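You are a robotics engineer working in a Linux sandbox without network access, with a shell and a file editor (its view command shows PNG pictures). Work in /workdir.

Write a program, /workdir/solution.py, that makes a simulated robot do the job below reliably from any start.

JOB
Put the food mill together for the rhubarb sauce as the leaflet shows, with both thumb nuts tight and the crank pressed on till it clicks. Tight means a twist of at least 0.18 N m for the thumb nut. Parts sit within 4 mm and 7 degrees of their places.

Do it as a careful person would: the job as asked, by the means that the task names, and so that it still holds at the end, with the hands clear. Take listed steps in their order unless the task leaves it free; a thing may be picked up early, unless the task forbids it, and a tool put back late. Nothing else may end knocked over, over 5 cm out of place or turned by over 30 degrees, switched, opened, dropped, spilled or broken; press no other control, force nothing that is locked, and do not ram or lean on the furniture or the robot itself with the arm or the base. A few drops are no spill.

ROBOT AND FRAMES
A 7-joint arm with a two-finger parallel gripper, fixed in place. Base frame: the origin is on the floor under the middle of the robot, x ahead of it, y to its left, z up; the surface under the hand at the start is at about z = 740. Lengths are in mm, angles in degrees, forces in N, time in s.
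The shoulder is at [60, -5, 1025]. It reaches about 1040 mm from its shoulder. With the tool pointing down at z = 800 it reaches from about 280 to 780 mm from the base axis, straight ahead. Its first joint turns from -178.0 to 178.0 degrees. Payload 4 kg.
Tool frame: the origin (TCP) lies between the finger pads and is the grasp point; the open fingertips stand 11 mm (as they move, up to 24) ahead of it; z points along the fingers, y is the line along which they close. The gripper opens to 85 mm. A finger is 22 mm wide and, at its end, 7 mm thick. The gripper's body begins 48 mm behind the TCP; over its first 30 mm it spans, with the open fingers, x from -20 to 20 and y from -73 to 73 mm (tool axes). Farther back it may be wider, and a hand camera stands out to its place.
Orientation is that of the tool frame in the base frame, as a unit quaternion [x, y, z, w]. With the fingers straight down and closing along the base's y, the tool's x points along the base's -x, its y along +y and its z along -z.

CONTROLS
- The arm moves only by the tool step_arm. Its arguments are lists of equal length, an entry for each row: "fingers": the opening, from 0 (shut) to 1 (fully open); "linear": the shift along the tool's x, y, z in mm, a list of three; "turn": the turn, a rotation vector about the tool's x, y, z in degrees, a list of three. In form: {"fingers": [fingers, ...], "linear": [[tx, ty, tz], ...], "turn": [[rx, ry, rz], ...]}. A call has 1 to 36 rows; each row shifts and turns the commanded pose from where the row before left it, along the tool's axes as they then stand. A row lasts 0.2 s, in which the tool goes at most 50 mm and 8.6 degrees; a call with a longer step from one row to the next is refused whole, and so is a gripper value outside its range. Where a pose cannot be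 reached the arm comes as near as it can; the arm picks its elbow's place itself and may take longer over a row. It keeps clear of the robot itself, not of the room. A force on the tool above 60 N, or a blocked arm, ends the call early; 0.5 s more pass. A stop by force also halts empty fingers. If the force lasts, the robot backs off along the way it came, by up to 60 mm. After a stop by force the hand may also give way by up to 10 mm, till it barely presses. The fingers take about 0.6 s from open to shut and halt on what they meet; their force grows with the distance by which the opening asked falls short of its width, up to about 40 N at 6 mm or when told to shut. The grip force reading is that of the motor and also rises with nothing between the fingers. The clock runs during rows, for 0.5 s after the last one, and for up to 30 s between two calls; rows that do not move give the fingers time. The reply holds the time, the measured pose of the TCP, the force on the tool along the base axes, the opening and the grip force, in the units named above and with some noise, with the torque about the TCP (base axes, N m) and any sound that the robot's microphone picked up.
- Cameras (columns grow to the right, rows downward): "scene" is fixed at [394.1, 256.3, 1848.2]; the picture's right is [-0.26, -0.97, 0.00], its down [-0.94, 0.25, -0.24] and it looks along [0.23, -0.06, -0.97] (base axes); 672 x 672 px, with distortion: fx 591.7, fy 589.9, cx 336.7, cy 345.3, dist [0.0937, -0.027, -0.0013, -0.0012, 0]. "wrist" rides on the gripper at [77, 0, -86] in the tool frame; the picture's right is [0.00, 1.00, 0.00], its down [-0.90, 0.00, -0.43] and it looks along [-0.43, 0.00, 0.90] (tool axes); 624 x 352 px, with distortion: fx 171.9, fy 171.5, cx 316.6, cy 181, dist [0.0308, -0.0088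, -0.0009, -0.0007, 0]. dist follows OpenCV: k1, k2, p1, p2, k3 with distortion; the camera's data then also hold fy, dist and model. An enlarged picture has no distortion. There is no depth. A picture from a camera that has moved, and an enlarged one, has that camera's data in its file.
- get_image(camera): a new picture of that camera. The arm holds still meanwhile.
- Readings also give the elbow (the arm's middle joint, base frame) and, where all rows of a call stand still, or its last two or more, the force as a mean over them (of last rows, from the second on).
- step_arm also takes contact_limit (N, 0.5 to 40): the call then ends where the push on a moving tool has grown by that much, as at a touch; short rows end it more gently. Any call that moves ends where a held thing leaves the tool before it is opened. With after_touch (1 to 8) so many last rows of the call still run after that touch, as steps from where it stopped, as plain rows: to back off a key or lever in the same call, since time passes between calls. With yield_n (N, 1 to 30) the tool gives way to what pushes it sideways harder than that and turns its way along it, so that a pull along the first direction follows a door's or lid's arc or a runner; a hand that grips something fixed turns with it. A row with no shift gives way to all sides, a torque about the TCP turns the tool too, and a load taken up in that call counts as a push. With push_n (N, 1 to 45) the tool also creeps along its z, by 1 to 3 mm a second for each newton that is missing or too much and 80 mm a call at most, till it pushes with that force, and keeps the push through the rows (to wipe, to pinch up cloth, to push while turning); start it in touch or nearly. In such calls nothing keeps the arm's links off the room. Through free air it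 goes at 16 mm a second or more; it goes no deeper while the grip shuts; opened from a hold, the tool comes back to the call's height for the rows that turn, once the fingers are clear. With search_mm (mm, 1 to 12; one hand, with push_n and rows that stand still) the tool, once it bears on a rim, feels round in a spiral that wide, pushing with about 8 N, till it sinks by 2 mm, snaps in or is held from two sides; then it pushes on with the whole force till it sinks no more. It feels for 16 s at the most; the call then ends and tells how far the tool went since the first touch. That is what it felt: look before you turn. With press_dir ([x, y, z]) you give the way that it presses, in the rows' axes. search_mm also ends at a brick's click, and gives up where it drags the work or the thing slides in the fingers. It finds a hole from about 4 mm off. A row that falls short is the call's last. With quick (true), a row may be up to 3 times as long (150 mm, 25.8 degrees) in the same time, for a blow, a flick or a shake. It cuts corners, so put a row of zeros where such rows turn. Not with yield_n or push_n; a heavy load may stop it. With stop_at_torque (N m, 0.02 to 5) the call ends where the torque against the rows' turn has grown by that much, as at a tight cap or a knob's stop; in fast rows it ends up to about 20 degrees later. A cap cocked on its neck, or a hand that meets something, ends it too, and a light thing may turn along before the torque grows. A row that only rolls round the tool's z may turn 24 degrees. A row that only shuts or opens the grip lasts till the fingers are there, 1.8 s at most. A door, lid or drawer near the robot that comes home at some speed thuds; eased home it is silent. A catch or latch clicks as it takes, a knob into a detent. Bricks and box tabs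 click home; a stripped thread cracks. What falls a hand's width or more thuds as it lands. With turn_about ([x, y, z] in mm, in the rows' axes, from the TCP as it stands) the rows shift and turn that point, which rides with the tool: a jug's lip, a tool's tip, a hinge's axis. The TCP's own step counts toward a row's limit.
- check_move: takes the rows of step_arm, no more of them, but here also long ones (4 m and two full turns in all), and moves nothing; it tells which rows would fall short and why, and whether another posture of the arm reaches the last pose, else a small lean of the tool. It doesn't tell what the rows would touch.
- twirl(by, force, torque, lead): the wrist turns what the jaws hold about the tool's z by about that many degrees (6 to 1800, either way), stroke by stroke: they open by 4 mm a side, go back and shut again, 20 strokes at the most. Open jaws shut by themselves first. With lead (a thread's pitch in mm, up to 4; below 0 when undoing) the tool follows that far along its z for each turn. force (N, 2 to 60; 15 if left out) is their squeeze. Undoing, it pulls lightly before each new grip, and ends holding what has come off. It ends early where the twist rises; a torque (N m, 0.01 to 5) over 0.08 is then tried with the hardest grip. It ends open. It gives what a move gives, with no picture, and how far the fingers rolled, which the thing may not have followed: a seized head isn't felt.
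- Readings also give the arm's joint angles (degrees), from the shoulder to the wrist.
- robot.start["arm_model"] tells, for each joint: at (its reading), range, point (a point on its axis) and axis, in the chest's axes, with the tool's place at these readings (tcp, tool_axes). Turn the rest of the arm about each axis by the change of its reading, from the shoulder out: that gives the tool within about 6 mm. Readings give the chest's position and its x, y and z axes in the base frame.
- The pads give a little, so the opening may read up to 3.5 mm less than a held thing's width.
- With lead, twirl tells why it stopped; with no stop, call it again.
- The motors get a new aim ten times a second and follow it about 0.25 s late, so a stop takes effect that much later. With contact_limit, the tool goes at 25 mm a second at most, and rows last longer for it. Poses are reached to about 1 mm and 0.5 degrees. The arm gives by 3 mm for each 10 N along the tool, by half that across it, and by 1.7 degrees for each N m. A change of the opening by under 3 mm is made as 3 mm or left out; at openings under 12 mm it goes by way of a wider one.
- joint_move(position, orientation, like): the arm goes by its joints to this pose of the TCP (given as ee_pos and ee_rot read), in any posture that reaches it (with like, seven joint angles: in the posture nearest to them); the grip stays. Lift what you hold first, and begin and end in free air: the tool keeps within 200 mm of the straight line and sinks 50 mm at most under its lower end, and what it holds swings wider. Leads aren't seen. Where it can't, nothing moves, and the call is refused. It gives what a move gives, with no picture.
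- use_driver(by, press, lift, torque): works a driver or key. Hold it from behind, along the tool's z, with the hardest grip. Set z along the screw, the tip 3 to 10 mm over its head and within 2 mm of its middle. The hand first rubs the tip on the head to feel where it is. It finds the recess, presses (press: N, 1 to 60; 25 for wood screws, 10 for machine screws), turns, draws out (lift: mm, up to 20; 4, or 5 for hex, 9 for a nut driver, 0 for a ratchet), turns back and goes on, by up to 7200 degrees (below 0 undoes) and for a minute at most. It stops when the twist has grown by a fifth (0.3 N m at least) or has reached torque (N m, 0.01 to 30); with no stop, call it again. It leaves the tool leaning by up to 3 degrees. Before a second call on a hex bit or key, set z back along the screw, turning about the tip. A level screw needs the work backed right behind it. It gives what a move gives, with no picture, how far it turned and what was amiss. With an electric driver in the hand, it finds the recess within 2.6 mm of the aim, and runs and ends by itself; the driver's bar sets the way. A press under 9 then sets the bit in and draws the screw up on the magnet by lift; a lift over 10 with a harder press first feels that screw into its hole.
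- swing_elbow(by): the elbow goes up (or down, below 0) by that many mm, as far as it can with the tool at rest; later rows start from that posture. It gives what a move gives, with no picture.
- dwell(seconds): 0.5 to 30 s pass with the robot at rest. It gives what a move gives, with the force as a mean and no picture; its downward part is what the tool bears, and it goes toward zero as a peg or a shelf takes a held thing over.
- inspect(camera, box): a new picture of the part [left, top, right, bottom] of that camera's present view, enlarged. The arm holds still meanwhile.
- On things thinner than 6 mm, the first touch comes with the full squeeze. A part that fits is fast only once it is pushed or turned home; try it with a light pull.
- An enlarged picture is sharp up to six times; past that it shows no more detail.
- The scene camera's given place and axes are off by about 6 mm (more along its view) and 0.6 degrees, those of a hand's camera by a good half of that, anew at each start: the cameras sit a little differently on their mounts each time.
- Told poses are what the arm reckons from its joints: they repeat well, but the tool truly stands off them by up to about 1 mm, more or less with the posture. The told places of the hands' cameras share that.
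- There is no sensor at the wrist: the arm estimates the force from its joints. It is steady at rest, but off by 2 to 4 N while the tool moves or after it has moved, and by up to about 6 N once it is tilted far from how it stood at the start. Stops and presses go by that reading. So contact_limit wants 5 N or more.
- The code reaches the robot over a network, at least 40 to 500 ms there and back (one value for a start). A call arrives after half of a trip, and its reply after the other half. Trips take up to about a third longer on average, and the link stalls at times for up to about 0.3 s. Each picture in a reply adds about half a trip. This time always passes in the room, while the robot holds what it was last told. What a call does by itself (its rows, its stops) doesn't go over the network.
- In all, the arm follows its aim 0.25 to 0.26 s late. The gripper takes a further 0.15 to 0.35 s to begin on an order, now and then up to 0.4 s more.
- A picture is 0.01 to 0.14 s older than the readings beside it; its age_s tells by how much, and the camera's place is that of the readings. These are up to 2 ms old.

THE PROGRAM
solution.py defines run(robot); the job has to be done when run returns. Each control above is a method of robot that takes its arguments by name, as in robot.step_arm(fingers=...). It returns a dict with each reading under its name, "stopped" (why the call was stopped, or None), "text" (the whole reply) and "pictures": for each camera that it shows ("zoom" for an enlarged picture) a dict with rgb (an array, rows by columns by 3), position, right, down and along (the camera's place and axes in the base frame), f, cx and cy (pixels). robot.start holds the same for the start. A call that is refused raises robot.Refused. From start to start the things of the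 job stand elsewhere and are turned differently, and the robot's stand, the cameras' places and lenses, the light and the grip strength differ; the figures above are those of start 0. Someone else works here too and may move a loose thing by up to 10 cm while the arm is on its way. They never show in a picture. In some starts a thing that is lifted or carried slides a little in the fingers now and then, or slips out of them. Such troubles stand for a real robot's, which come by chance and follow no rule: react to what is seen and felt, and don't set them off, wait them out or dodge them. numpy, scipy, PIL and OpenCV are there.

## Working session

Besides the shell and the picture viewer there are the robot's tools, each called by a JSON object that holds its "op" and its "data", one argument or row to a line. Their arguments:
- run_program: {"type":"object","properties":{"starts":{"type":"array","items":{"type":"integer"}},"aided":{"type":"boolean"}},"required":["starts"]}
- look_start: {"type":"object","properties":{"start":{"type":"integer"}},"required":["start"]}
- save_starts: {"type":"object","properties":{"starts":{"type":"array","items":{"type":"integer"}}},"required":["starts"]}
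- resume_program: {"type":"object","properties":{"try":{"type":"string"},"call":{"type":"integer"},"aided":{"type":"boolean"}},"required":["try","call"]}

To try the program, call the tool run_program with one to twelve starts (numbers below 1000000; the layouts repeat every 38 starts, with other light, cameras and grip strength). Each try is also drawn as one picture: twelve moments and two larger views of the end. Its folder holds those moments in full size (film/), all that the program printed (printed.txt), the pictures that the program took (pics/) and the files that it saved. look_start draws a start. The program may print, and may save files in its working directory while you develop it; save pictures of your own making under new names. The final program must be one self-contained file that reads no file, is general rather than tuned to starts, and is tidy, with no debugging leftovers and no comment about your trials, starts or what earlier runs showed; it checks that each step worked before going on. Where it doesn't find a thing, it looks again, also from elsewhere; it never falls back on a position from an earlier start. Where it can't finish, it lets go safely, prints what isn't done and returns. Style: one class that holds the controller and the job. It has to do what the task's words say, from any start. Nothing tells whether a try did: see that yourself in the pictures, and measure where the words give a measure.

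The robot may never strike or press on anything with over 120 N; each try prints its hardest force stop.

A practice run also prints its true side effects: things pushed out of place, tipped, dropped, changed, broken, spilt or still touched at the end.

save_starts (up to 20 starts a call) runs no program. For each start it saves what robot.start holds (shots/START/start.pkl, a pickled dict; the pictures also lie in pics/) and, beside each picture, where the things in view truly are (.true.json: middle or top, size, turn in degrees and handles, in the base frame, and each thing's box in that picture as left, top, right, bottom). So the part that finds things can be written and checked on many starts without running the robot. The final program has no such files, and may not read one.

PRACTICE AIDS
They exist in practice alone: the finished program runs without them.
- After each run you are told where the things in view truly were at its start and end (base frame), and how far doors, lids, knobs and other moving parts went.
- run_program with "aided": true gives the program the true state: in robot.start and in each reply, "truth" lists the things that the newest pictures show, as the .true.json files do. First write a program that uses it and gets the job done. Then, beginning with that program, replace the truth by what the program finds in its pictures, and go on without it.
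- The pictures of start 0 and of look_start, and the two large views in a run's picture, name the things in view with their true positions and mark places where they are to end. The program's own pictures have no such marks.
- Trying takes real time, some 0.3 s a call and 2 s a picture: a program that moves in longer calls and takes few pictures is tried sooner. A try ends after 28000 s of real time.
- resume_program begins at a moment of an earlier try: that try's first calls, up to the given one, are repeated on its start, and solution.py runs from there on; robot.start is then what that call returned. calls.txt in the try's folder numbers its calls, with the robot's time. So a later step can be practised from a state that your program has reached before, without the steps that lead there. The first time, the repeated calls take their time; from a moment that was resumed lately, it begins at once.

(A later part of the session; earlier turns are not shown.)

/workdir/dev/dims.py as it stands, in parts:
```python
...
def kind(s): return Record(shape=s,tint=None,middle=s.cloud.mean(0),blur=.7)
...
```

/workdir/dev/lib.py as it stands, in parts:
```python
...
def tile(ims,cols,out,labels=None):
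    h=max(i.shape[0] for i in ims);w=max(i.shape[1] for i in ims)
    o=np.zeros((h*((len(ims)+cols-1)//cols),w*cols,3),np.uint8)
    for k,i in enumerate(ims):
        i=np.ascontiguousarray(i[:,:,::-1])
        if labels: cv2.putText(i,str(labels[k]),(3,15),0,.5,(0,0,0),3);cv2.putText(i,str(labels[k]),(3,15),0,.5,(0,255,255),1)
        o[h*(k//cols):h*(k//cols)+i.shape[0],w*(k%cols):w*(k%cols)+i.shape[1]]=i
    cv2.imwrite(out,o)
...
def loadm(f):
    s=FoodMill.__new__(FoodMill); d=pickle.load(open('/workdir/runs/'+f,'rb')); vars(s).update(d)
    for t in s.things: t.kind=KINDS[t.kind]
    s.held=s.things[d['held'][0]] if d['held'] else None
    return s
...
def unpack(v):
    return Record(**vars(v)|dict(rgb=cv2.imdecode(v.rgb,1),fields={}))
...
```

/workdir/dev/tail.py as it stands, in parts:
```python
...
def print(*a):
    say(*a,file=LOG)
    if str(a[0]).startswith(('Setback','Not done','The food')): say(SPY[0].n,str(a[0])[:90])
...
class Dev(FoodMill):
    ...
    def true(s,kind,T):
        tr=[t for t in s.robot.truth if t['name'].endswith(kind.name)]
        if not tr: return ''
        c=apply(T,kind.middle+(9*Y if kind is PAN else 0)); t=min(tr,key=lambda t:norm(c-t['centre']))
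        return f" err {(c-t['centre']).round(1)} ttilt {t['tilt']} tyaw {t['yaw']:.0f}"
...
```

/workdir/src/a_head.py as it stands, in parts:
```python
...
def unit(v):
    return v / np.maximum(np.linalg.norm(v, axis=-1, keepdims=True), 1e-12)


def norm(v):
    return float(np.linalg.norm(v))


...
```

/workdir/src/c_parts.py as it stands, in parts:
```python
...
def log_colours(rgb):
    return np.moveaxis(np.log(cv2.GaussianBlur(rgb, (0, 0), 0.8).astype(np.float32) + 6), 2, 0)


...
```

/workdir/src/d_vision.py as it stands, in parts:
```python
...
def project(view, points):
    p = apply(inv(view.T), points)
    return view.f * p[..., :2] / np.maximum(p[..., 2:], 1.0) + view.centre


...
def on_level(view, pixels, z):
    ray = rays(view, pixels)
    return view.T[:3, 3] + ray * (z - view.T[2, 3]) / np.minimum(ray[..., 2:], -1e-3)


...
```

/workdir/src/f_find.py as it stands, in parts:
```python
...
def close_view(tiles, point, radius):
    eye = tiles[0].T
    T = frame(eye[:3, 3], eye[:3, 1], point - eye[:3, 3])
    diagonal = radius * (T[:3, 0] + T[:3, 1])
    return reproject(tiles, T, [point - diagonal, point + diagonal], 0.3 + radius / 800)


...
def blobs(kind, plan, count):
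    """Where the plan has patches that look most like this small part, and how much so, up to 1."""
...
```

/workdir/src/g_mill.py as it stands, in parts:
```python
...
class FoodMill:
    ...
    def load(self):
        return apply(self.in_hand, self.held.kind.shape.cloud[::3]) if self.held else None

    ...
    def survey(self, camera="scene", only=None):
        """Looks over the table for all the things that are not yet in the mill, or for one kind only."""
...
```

View /workdir/t.png

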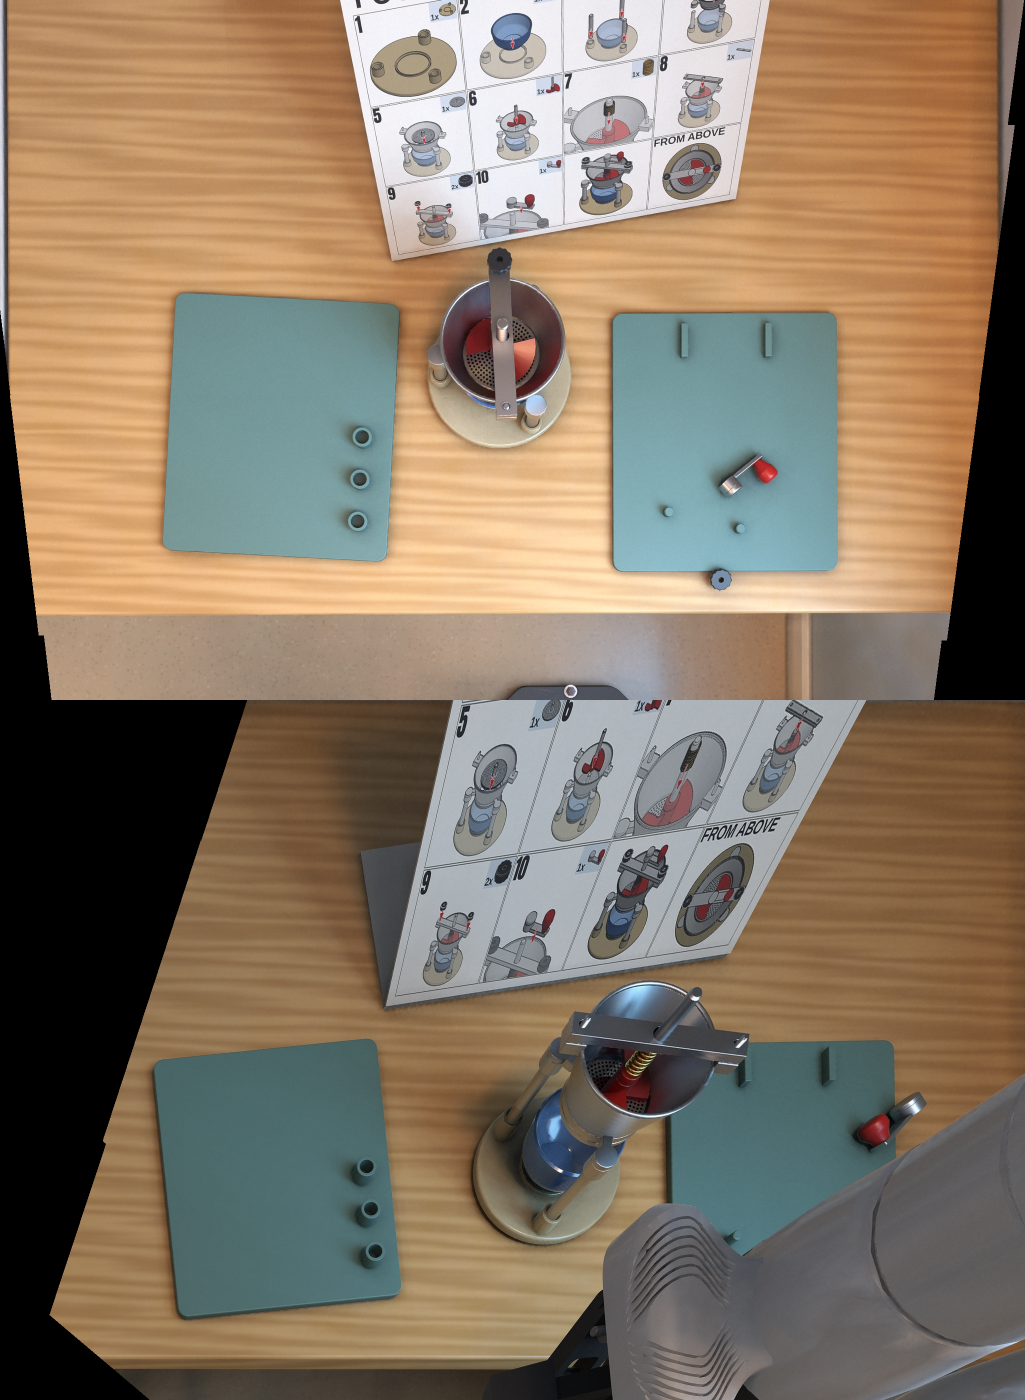

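```bash
cd /workdir && ls shots | tr '\n' ' '; cat > /tmp/v2.py <<'EOF'
exec(open('/workdir/dev/lib.py').read())
seen={}
for f in glob.glob('shots/*/start.pkl'):
    d=pickle.load(open(f,'rb')); p=d['pictures']['scene']; seen[int(f.split('/')[1])]=(np.array(p['position']),np.array(p['along']),p['f'])
for f in glob.glob('runs/*/state_*.pkl'):
    s=int(f.split('/')[1].split('start')[1])
    if s in seen: continue
    d=pickle.load(open(f,'rb'))
    if 'lenses' not in d: continue
    p=d['lenses']['scene']; seen[s]=(np.array(p['position']),np.array(p['along']),p['f'])
for s in sorted(seen,key=lambda s:(s%38,s)): print(s%38,s,seen[s][0].round(),seen[s][1],round(seen[s][2]),end=' | ')
EOF
python /tmp/v2.py; ls runs/*/v/*tiles.pkl | wc -l; ls -d runs/*/v | wc -l
```

```text
0 1 10 11 12 13 14 15 16 17 18 19 2 3 4 5 6 7 8 9 0 0 [ 394.  256. 1848.] [ 0.23 -0.06 -0.97] 592 | 0 38 [ 245. -157. 2125.] [ 0.25  0.21 -0.95] 867 | 0 76 [ 278.  -99. 2150.] [ 0.23  0.17 -0.96] 856 | 1 1 [ 312.  269. 1809.] [ 0.31 -0.07 -0.95] 559 | 1 39 [ 472.  376. 1840.] [ 0.12 -0.2  -0.97] 581 | 1 77 [ 472.  466. 1819.] [ 0.13 -0.27 -0.95] 568 | 2 2 [ 271.  515. 2142.] [ 0.25 -0.24 -0.94] 907 | 2 40 [ 459.   77. 1847.] [ 0.17  0.09 -0.98] 664 | 2 78 [ 326.  845. 1516.] [ 0.3  -0.63 -0.71] 674 | 3 3 [ 248.  218. 1772.] [ 0.35 -0.06 -0.94] 583 | 3 41 [-125.  965. 1620.] [ 0.52 -0.61 -0.61] 907 | 3 79 [ 311.  181. 1840.] [ 0.26 -0.   -0.96] 648 | 4 4 [ 229.  455. 1806.] [ 0.28 -0.15 -0.95] 687 | 4 42 [ 108.   18. 2124.] [ 0.26  0.17 -0.95] 907 | 4 80 [ 225. -315. 1595.] [ 0.24  0.52 -0.82] 747 | 5 5 [ 363.  -31. 1839.] [ 0.18  0.14 -0.97] 694 | 5 43 [ -80.  766. 1902.] [ 0.46 -0.42 -0.78] 907 | 5 81 [ -69.  827. 1869.] [ 0.45 -0.47 -0.76] 907 | 6 6 [ 286.  485. 2094.] [ 0.22 -0.25 -0.94] 864 | 6 44 [ 392.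 -446. 1666.] [ 0.17  0.48 -0.86] 690 | 6 82 [ 361.   -8. 1817.] [ 0.26  0.09 -0.96] 697 | 7 7 [ 256.  -19. 1797.] [ 0.25  0.1  -0.96] 627 | 7 45 [ 194.  490. 2113.] [ 0.27 -0.24 -0.93] 907 | 7 83 [ 376.  274. 1837.] [ 0.1  -0.16 -0.98] 641 | 8 8 [ 466.   26. 1820.] [ 0.24  0.1  -0.97] 665 | 8 46 [ 438.  -40. 1805.] [ 0.25  0.16 -0.95] 691 | 8 84 [ 455.  -84. 1800.] [ 0.23  0.18 -0.96] 754 | 9 9 [ -34.  918. 1775.] [ 0.38 -0.58 -0.72] 884 | 9 47 [ 298.  121. 1846.] [ 0.22 -0.02 -0.98] 624 | 9 85 [-106.  611. 1433.] [ 0.58 -0.49 -0.65] 625 | 10 10 [ 464.  363. 1831.] [ 0.13 -0.15 -0.98] 620 | 10 48 [ 264.  331. 2148.] [ 0.26 -0.08 -0.96] 907 | 10 86 [ 370.   72. 1811.] [ 0.25  0.15 -0.96] 645 | 11 11 [ 240.  343. 1814.] [ 0.22 -0.13 -0.97] 706 | 11 49 [ 263. -336. 1661.] [ 0.19  0.46 -0.87] 736 | 11 87 [ 248.  266. 1826.] [ 0.24 -0.07 -0.97] 645 | 12 12 [ 391.   61. 1815.] [ 0.11  0.13 -0.99] 600 | 12 50 [ 439. -286. 1686.] [ 0.14  0.43 -0.89] 678 | 13 13 [ 314.  503. 2110.] [ 0.21 -0.26 -0.94] 907 | 13 51 [ 382.  231. 1811.] [ 0.2  -0.03 -0.98] 652 | 14 14 [ 280.  257. 1811.] [ 0.28 -0.02 -0.96] 655 | 14 52 [ 297. 1114. 1775.] [ 0.24 -0.63 -0.74] 907 | 15 15 [ 229.   15. 2151.] [ 0.24  0.1  -0.97] 845 | 15 53 [ 234.  872. 1438.] [ 0.32 -0.69 -0.64] 722 | 16 16 [ 378. -104. 1790.] [ 0.21  0.22 -0.95] 742 | 16 54 [ 193.  462. 2113.] [ 0.29 -0.2  -0.94] 907 | 17 17 [ 216. -164. 2128.] [ 0.24  0.23 -0.94] 907 | 17 55 [ 135.  395. 2155.] [ 0.31 -0.11 -0.94] 855 | 18 18 [ 278. -181. 1751.] [ 0.21  0.26 -0.94] 731 | 18 56 [ 284.  271. 1775.] [ 0.2  -0.18 -0.96] 680 | 19 19 [ 408.  152. 1828.] [ 0.2   0.04 -0.98] 631 | 19 57 [ 340. -106. 1834.] [ 0.22  0.25 -0.94] 735 | 296
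60
```

```bash
cd /workdir && python - <<'EOF'
import json,glob
for f in glob.glob('shots/3/pics/*scene*.true.json')+glob.glob('shots/9/pics/*scene*.true.json'):
    d=json.load(open(f)); print(f,[(t['name'],t.get('centre')) for t in (d if isinstance(d,list) else d['things']) if 'nut' in t['name']])
EOF
cat > dev/nutset.py <<'EOF'
exec(open('/workdir/dev/lib.py').read())
import re,os
def nutset():
    """(name, tiles file, state file, true nuts) of the first calibrated survey of each start"""
    out={}
    for d in sorted(glob.glob('/workdir/runs/0*_start*')):
        s=int(d.split('start')[1]); st=sorted(glob.glob(d+'/state_*.pkl'),key=lambda f:int(f.split('_')[-1][:-4]))
        if not st: continue
        n=int(st[0].split('_')[-1][:-4]); tl=[f for f in sorted(glob.glob(d+'/v/*_tiles.pkl')) if int(os.path.basename(f)[:4])<=n]
        if n>200 or len(tl)<2: continue
        tr=json.load(open(glob.glob(f'/workdir/shots/{s%38}/pics/*scene*.true.json')[0])); tr=tr if isinstance(tr,list) else tr['things']
        out[s]=(d.split('/')[-1],tl[-1],st[0].split('runs/')[1],tr)
    return [out[s] for s in sorted(out)]
if __name__=='__main__':
    ims=[];labs=[]
    for name,f,st,tr in nutset():
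        tiles=[unpack(v) for v in pickle.load(open(f,'rb'))]
        for t in tr:
            if 'nut' in t['name']:
                ims.append(cv2.resize(close_view(tiles,np.array(t['centre'],float),32).rgb,(100,100),interpolation=cv2.INTER_AREA)); labs.append(name.split('start')[1])
    print(len(ims)); tile(ims,12,'/workdir/t.png',labs)
EOF
python dev/nutset.py
```

```text
shots/3/pics/000_scene.true.json [('thumb nut', [620.0, -150.0, 756.0]), ('thumb nut', [386.0, -112.0, 749.0])]
shots/9/pics/000_scene.true.json [('thumb nut', [354.0, -211.0, 751.0]), ('thumb nut', [419.0, -230.0, 756.0])]
66
```

View /workdir/t.png

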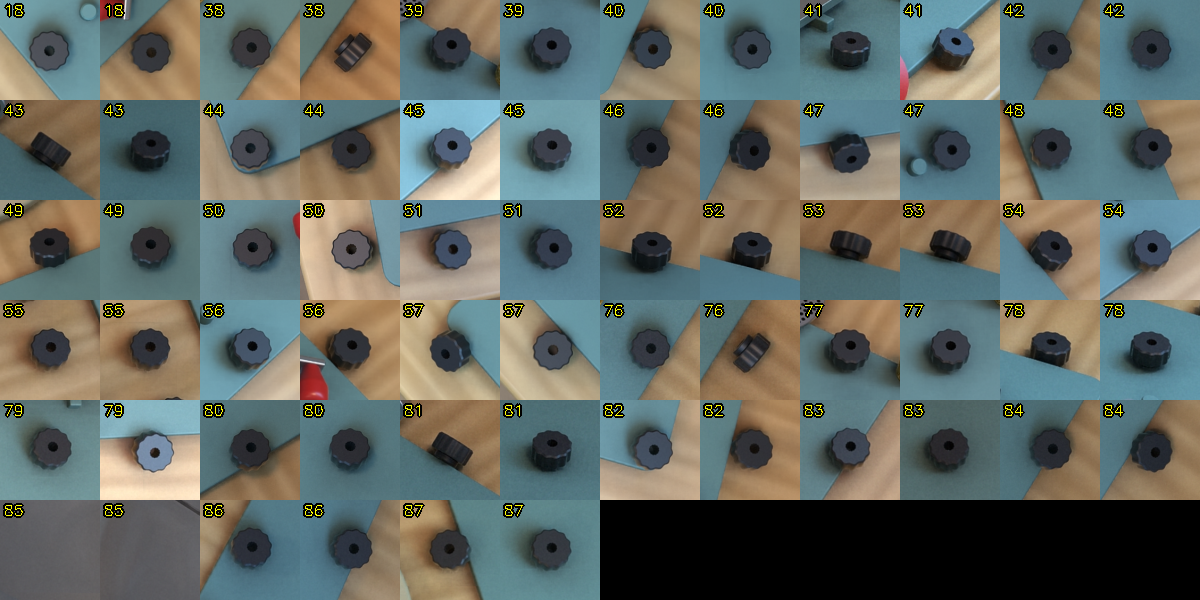

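```bash
cd /workdir && cat > dev/nutplans.py <<'EOF'
__name__='x'; exec(open('/workdir/dev/nutset.py').read())
out=[]
extra=[('025_start79','/workdir/runs/025_start79/v/0631_tiles.pkl','025_start79/state_595.pkl',[dict(name='nut',centre=[386,-112,749])])]
for name,f,st,tr in nutset()+extra:
    if '85' in name: continue
    s=loadm(st); tiles=[unpack(v) for v in pickle.load(open(f,'rb'))]
    if tiles[0].camera!='scene': continue
    s.park=lambda:0; s.tiles=lambda c:tiles; s.refuted=[]
    for t in s.things: t.sure=True
    def find(kind,count,tiles,plan):
        out.append((name,f,Record(**vars(plan)|dict(maps=None,open=plan.open.copy())),[np.array(t['centre'],float) for t in tr if 'nut' in t['name']])); return []
    s.find=find; s.survey('scene',NUT)
pickle.dump(out,open('/tmp/nutplans.pkl','wb')); print(len(out))
EOF
time python dev/nutplans.py; cat > /tmp/b1.py <<'EOF'
exec(open('/workdir/dev/lib.py').read())
D=pickle.load(open('/tmp/nutplans.pkl','rb'))
def bench(fn):
    o=[]
    for name,f,plan,nuts in D:
        b=fn(NUT,plan,8); tv=[max([v for p,v in b if norm((p-n)[:2])<14],default=0) for n in nuts]; fv=max([v for p,v in b if min(norm((p-n)[:2]) for n in nuts)>14],default=0)
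        o.append(f"{name[-2:]}:{min(tv):.2f}/{fv:.2f}"+('!' if fv>min(tv) else ''))
    print(' '.join(o))
if __name__=='__main__': bench(blobs)
EOF
python /tmp/b1.py
```

```text
33
18:0.68/0.32 38:0.63/0.33 39:0.32/0.23 40:0.36/0.27 41:0.00/0.60! 42:0.38/0.18 43:0.84/0.32 44:0.40/0.16 45:0.42/0.22 46:0.38/0.16 47:0.43/0.31 48:0.38/0.37 49:0.76/0.32 50:0.45/0.28 51:0.29/0.19 52:0.00/0.51! 53:0.00/0.37! 54:0.40/0.25 55:0.00/0.35! 56:0.39/0.30 57:0.37/0.18 76:0.46/0.19 77:0.42/0.40 78:0.41/0.42! 79:0.00/0.33! 80:0.53/0.21 81:0.61/0.24 82:0.31/0.36! 83:0.42/0.38 84:0.40/0.13 86:0.37/0.31 87:0.00/0.36! 79:0.00/0.36!
real	0m16.729s
user	0m20.153s
sys	0m0.759s
```

```bash
cd /workdir && cat > /tmp/b2.py <<'EOF'
__name__='x'; exec(open('/tmp/b1.py').read())
ims=[];labs=[]
for name,f,plan,nuts in D:
    if name[-2:] in sys.argv[1:]:
        im=(plan.rgb*(0.5+0.5*plan.open[...,None])).astype(np.uint8).copy()
        for n in nuts: cv2.circle(im,project(plan,n).round().astype(int).tolist(),22,(0,255,0),2)
        for p,v in blobs(NUT,plan,5): u=project(plan,p).round().astype(int).tolist(); cv2.circle(im,u,16,(255,0,255),2); cv2.putText(im,f'{v:.2f}',(u[0]+16,u[1]),0,.8,(255,0,255),2)
        ims.append(cv2.resize(im,None,fx=.5,fy=.5,interpolation=cv2.INTER_AREA)); labs.append(name); print(name,nuts)
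tile(ims,3,'/workdir/t.png',labs)
EOF
python /tmp/b2.py 41 52 53 55 87 82
```

```text
017_start41 [array([ 620., -150.,  756.]), array([ 386., -112.,  749.])]
020_start52 [array([ 553., -151.,  756.]), array([ 459., -170.,  748.])]
020_start53 [array([ 581., -263.,  751.]), array([ 468., -262.,  752.])]
020_start55 [array([487.,  79., 748.]), array([535.,  77., 748.])]
025_start82 [array([ 458., -292.,  755.]), array([ 620., -318.,  748.])]
025_start87 [array([516.,  75., 749.]), array([481.,   5., 756.])]
```

View /workdir/t.png

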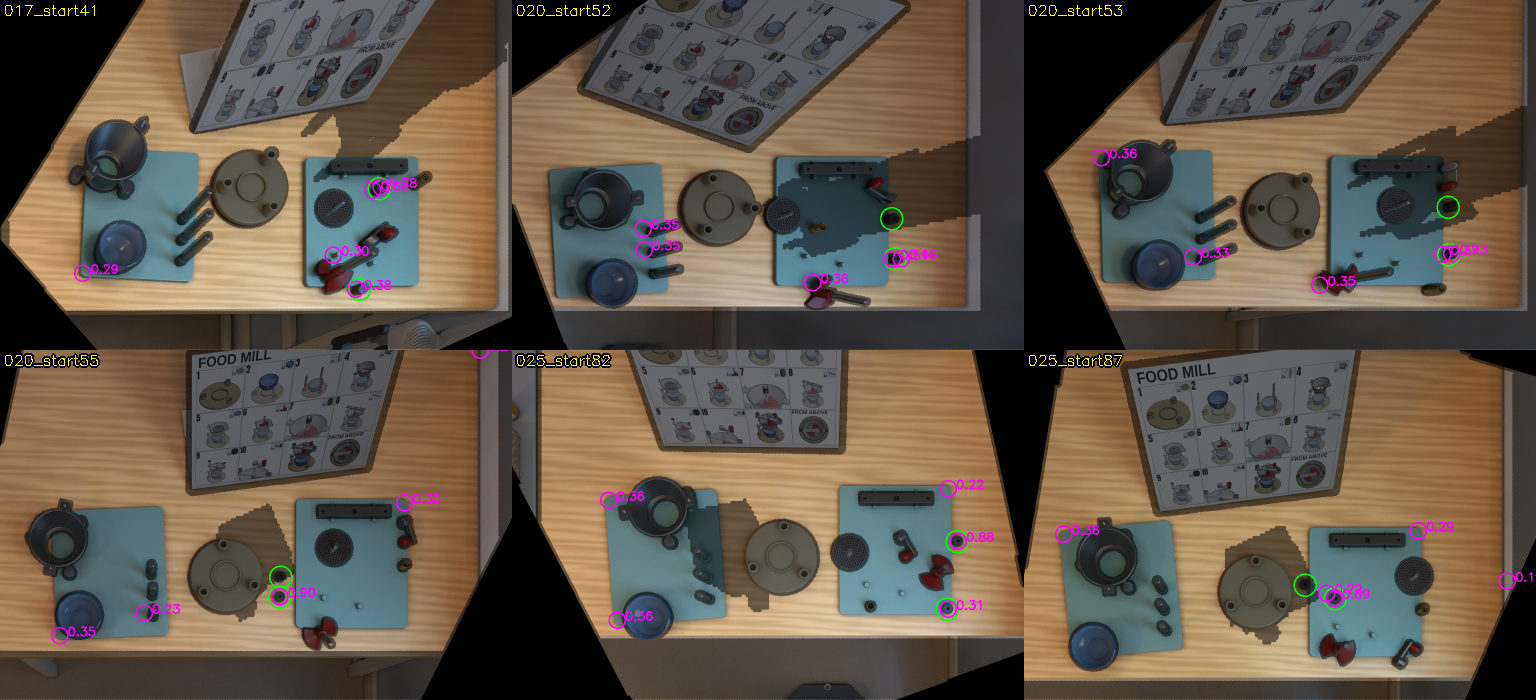

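```bash
cd /workdir && sed -i 's/s.refuted=\[\]$/s.refuted=[]; s.reply=dict(s.reply,ee_pos=[40,340,1060])/' dev/nutplans.py && python dev/nutplans.py && cat > /tmp/b3.py <<'EOF'
__name__='x'; exec(open('/tmp/b1.py').read())
def new(kind,plan,count,K=dict(a=.06,b=.12,d=.45)):
    r,g,b=colours=log_colours(plan.rgb)
    hue=np.dstack([r-g,g-b]); seen=hue[plan.open>0]; seen=seen[np.argsort(seen[:,0])]
    board,table=(np.median(part,axis=0) for part in (seen[:len(seen)//8],seen[len(seen)//2:]))
    along=unit(table-board)
    greyer=np.clip(((hue-board)@[along[1],-along[0]]-K['a'])/K['b'],0,1)
    darker=np.clip((log_colours(cv2.medianBlur(plan.rgb,61))-colours).mean(0),0,0.7)
    likeness=cv2.morphologyEx(np.maximum(greyer*(darker+0.4),darker-K['d']).astype(np.float32),cv2.MORPH_CLOSE,dot(5))
    likeness = cv2.morphologyEx(cv2.morphologyEx(likeness * plan.open, cv2.MORPH_OPEN, dot(7)),cv2.MORPH_TOPHAT, dot(35))
    likeness, found = cv2.GaussianBlur(likeness * plan.open, (0, 0), 5), []
    while len(found) < count and likeness.max() > 0.03:
        _, value, _, pixel = cv2.minMaxLoc(likeness)
        found.append((on_level(plan, pixel, BOARD + 9), value))
        cv2.circle(likeness, pixel, int(kind.radius * 0.7) + 10, 0, -1)
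    return found
def bench(fn):
    o=[]
    for name,f,plan,nuts in D:
        b=fn(NUT,plan,8); ds=lambda p,n:norm(project(plan,p)-project(plan,n))*1.2
        tv=[max([v for p,v in b if ds(p,n)<12],default=0) for n in nuts]; fv=max([v for p,v in b if min(ds(p,n) for n in nuts)>30],default=0)
        o.append(f"{name[-2:]}:{min(tv):.2f}/{fv:.2f}"+('!' if fv>min(tv) else ''))
    print(' '.join(o))
bench(blobs); bench(new)
EOF
python /tmp/b3.py
```

```text
33
18:0.68/0.32 38:0.63/0.33 39:0.32/0.23 40:0.36/0.27 41:0.38/0.30 42:0.38/0.18 43:0.84/0.32 44:0.40/0.20 45:0.42/0.22 46:0.38/0.16 47:0.43/0.31 48:0.38/0.37 49:0.76/0.43 50:0.45/0.28 51:0.29/0.19 52:0.51/0.36 53:0.93/0.36 54:0.40/0.25 55:0.90/0.35 56:0.00/0.30! 57:0.37/0.18 76:0.46/0.19 77:0.42/0.40 78:0.41/0.30 79:0.00/0.33! 80:0.53/0.21 81:0.85/0.24 82:0.31/0.36! 83:0.00/0.38! 84:0.40/0.13 86:0.37/0.31 87:0.79/0.36 79:0.00/0.36!
18:0.80/0.10 38:0.74/0.38 39:0.88/0.38 40:0.85/0.37 41:0.71/0.38 42:0.94/0.26 43:0.88/0.34 44:0.85/0.36 45:0.85/0.40 46:0.93/0.16 47:0.86/0.07 48:0.95/0.40 49:0.93/0.35 50:0.82/0.05 51:0.79/0.39 52:0.97/0.42 53:0.98/0.36 54:0.86/0.39 55:0.95/0.32 56:0.79/0.18 57:0.90/0.26 76:0.72/0.32 77:0.90/0.40 78:0.97/0.42 79:0.55/0.33 80:0.95/0.37 81:0.90/0.39 82:0.85/0.07 83:0.74/0.36 84:0.93/0.15 86:0.94/0.25 87:0.92/0.34 79:0.55/0.32
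```

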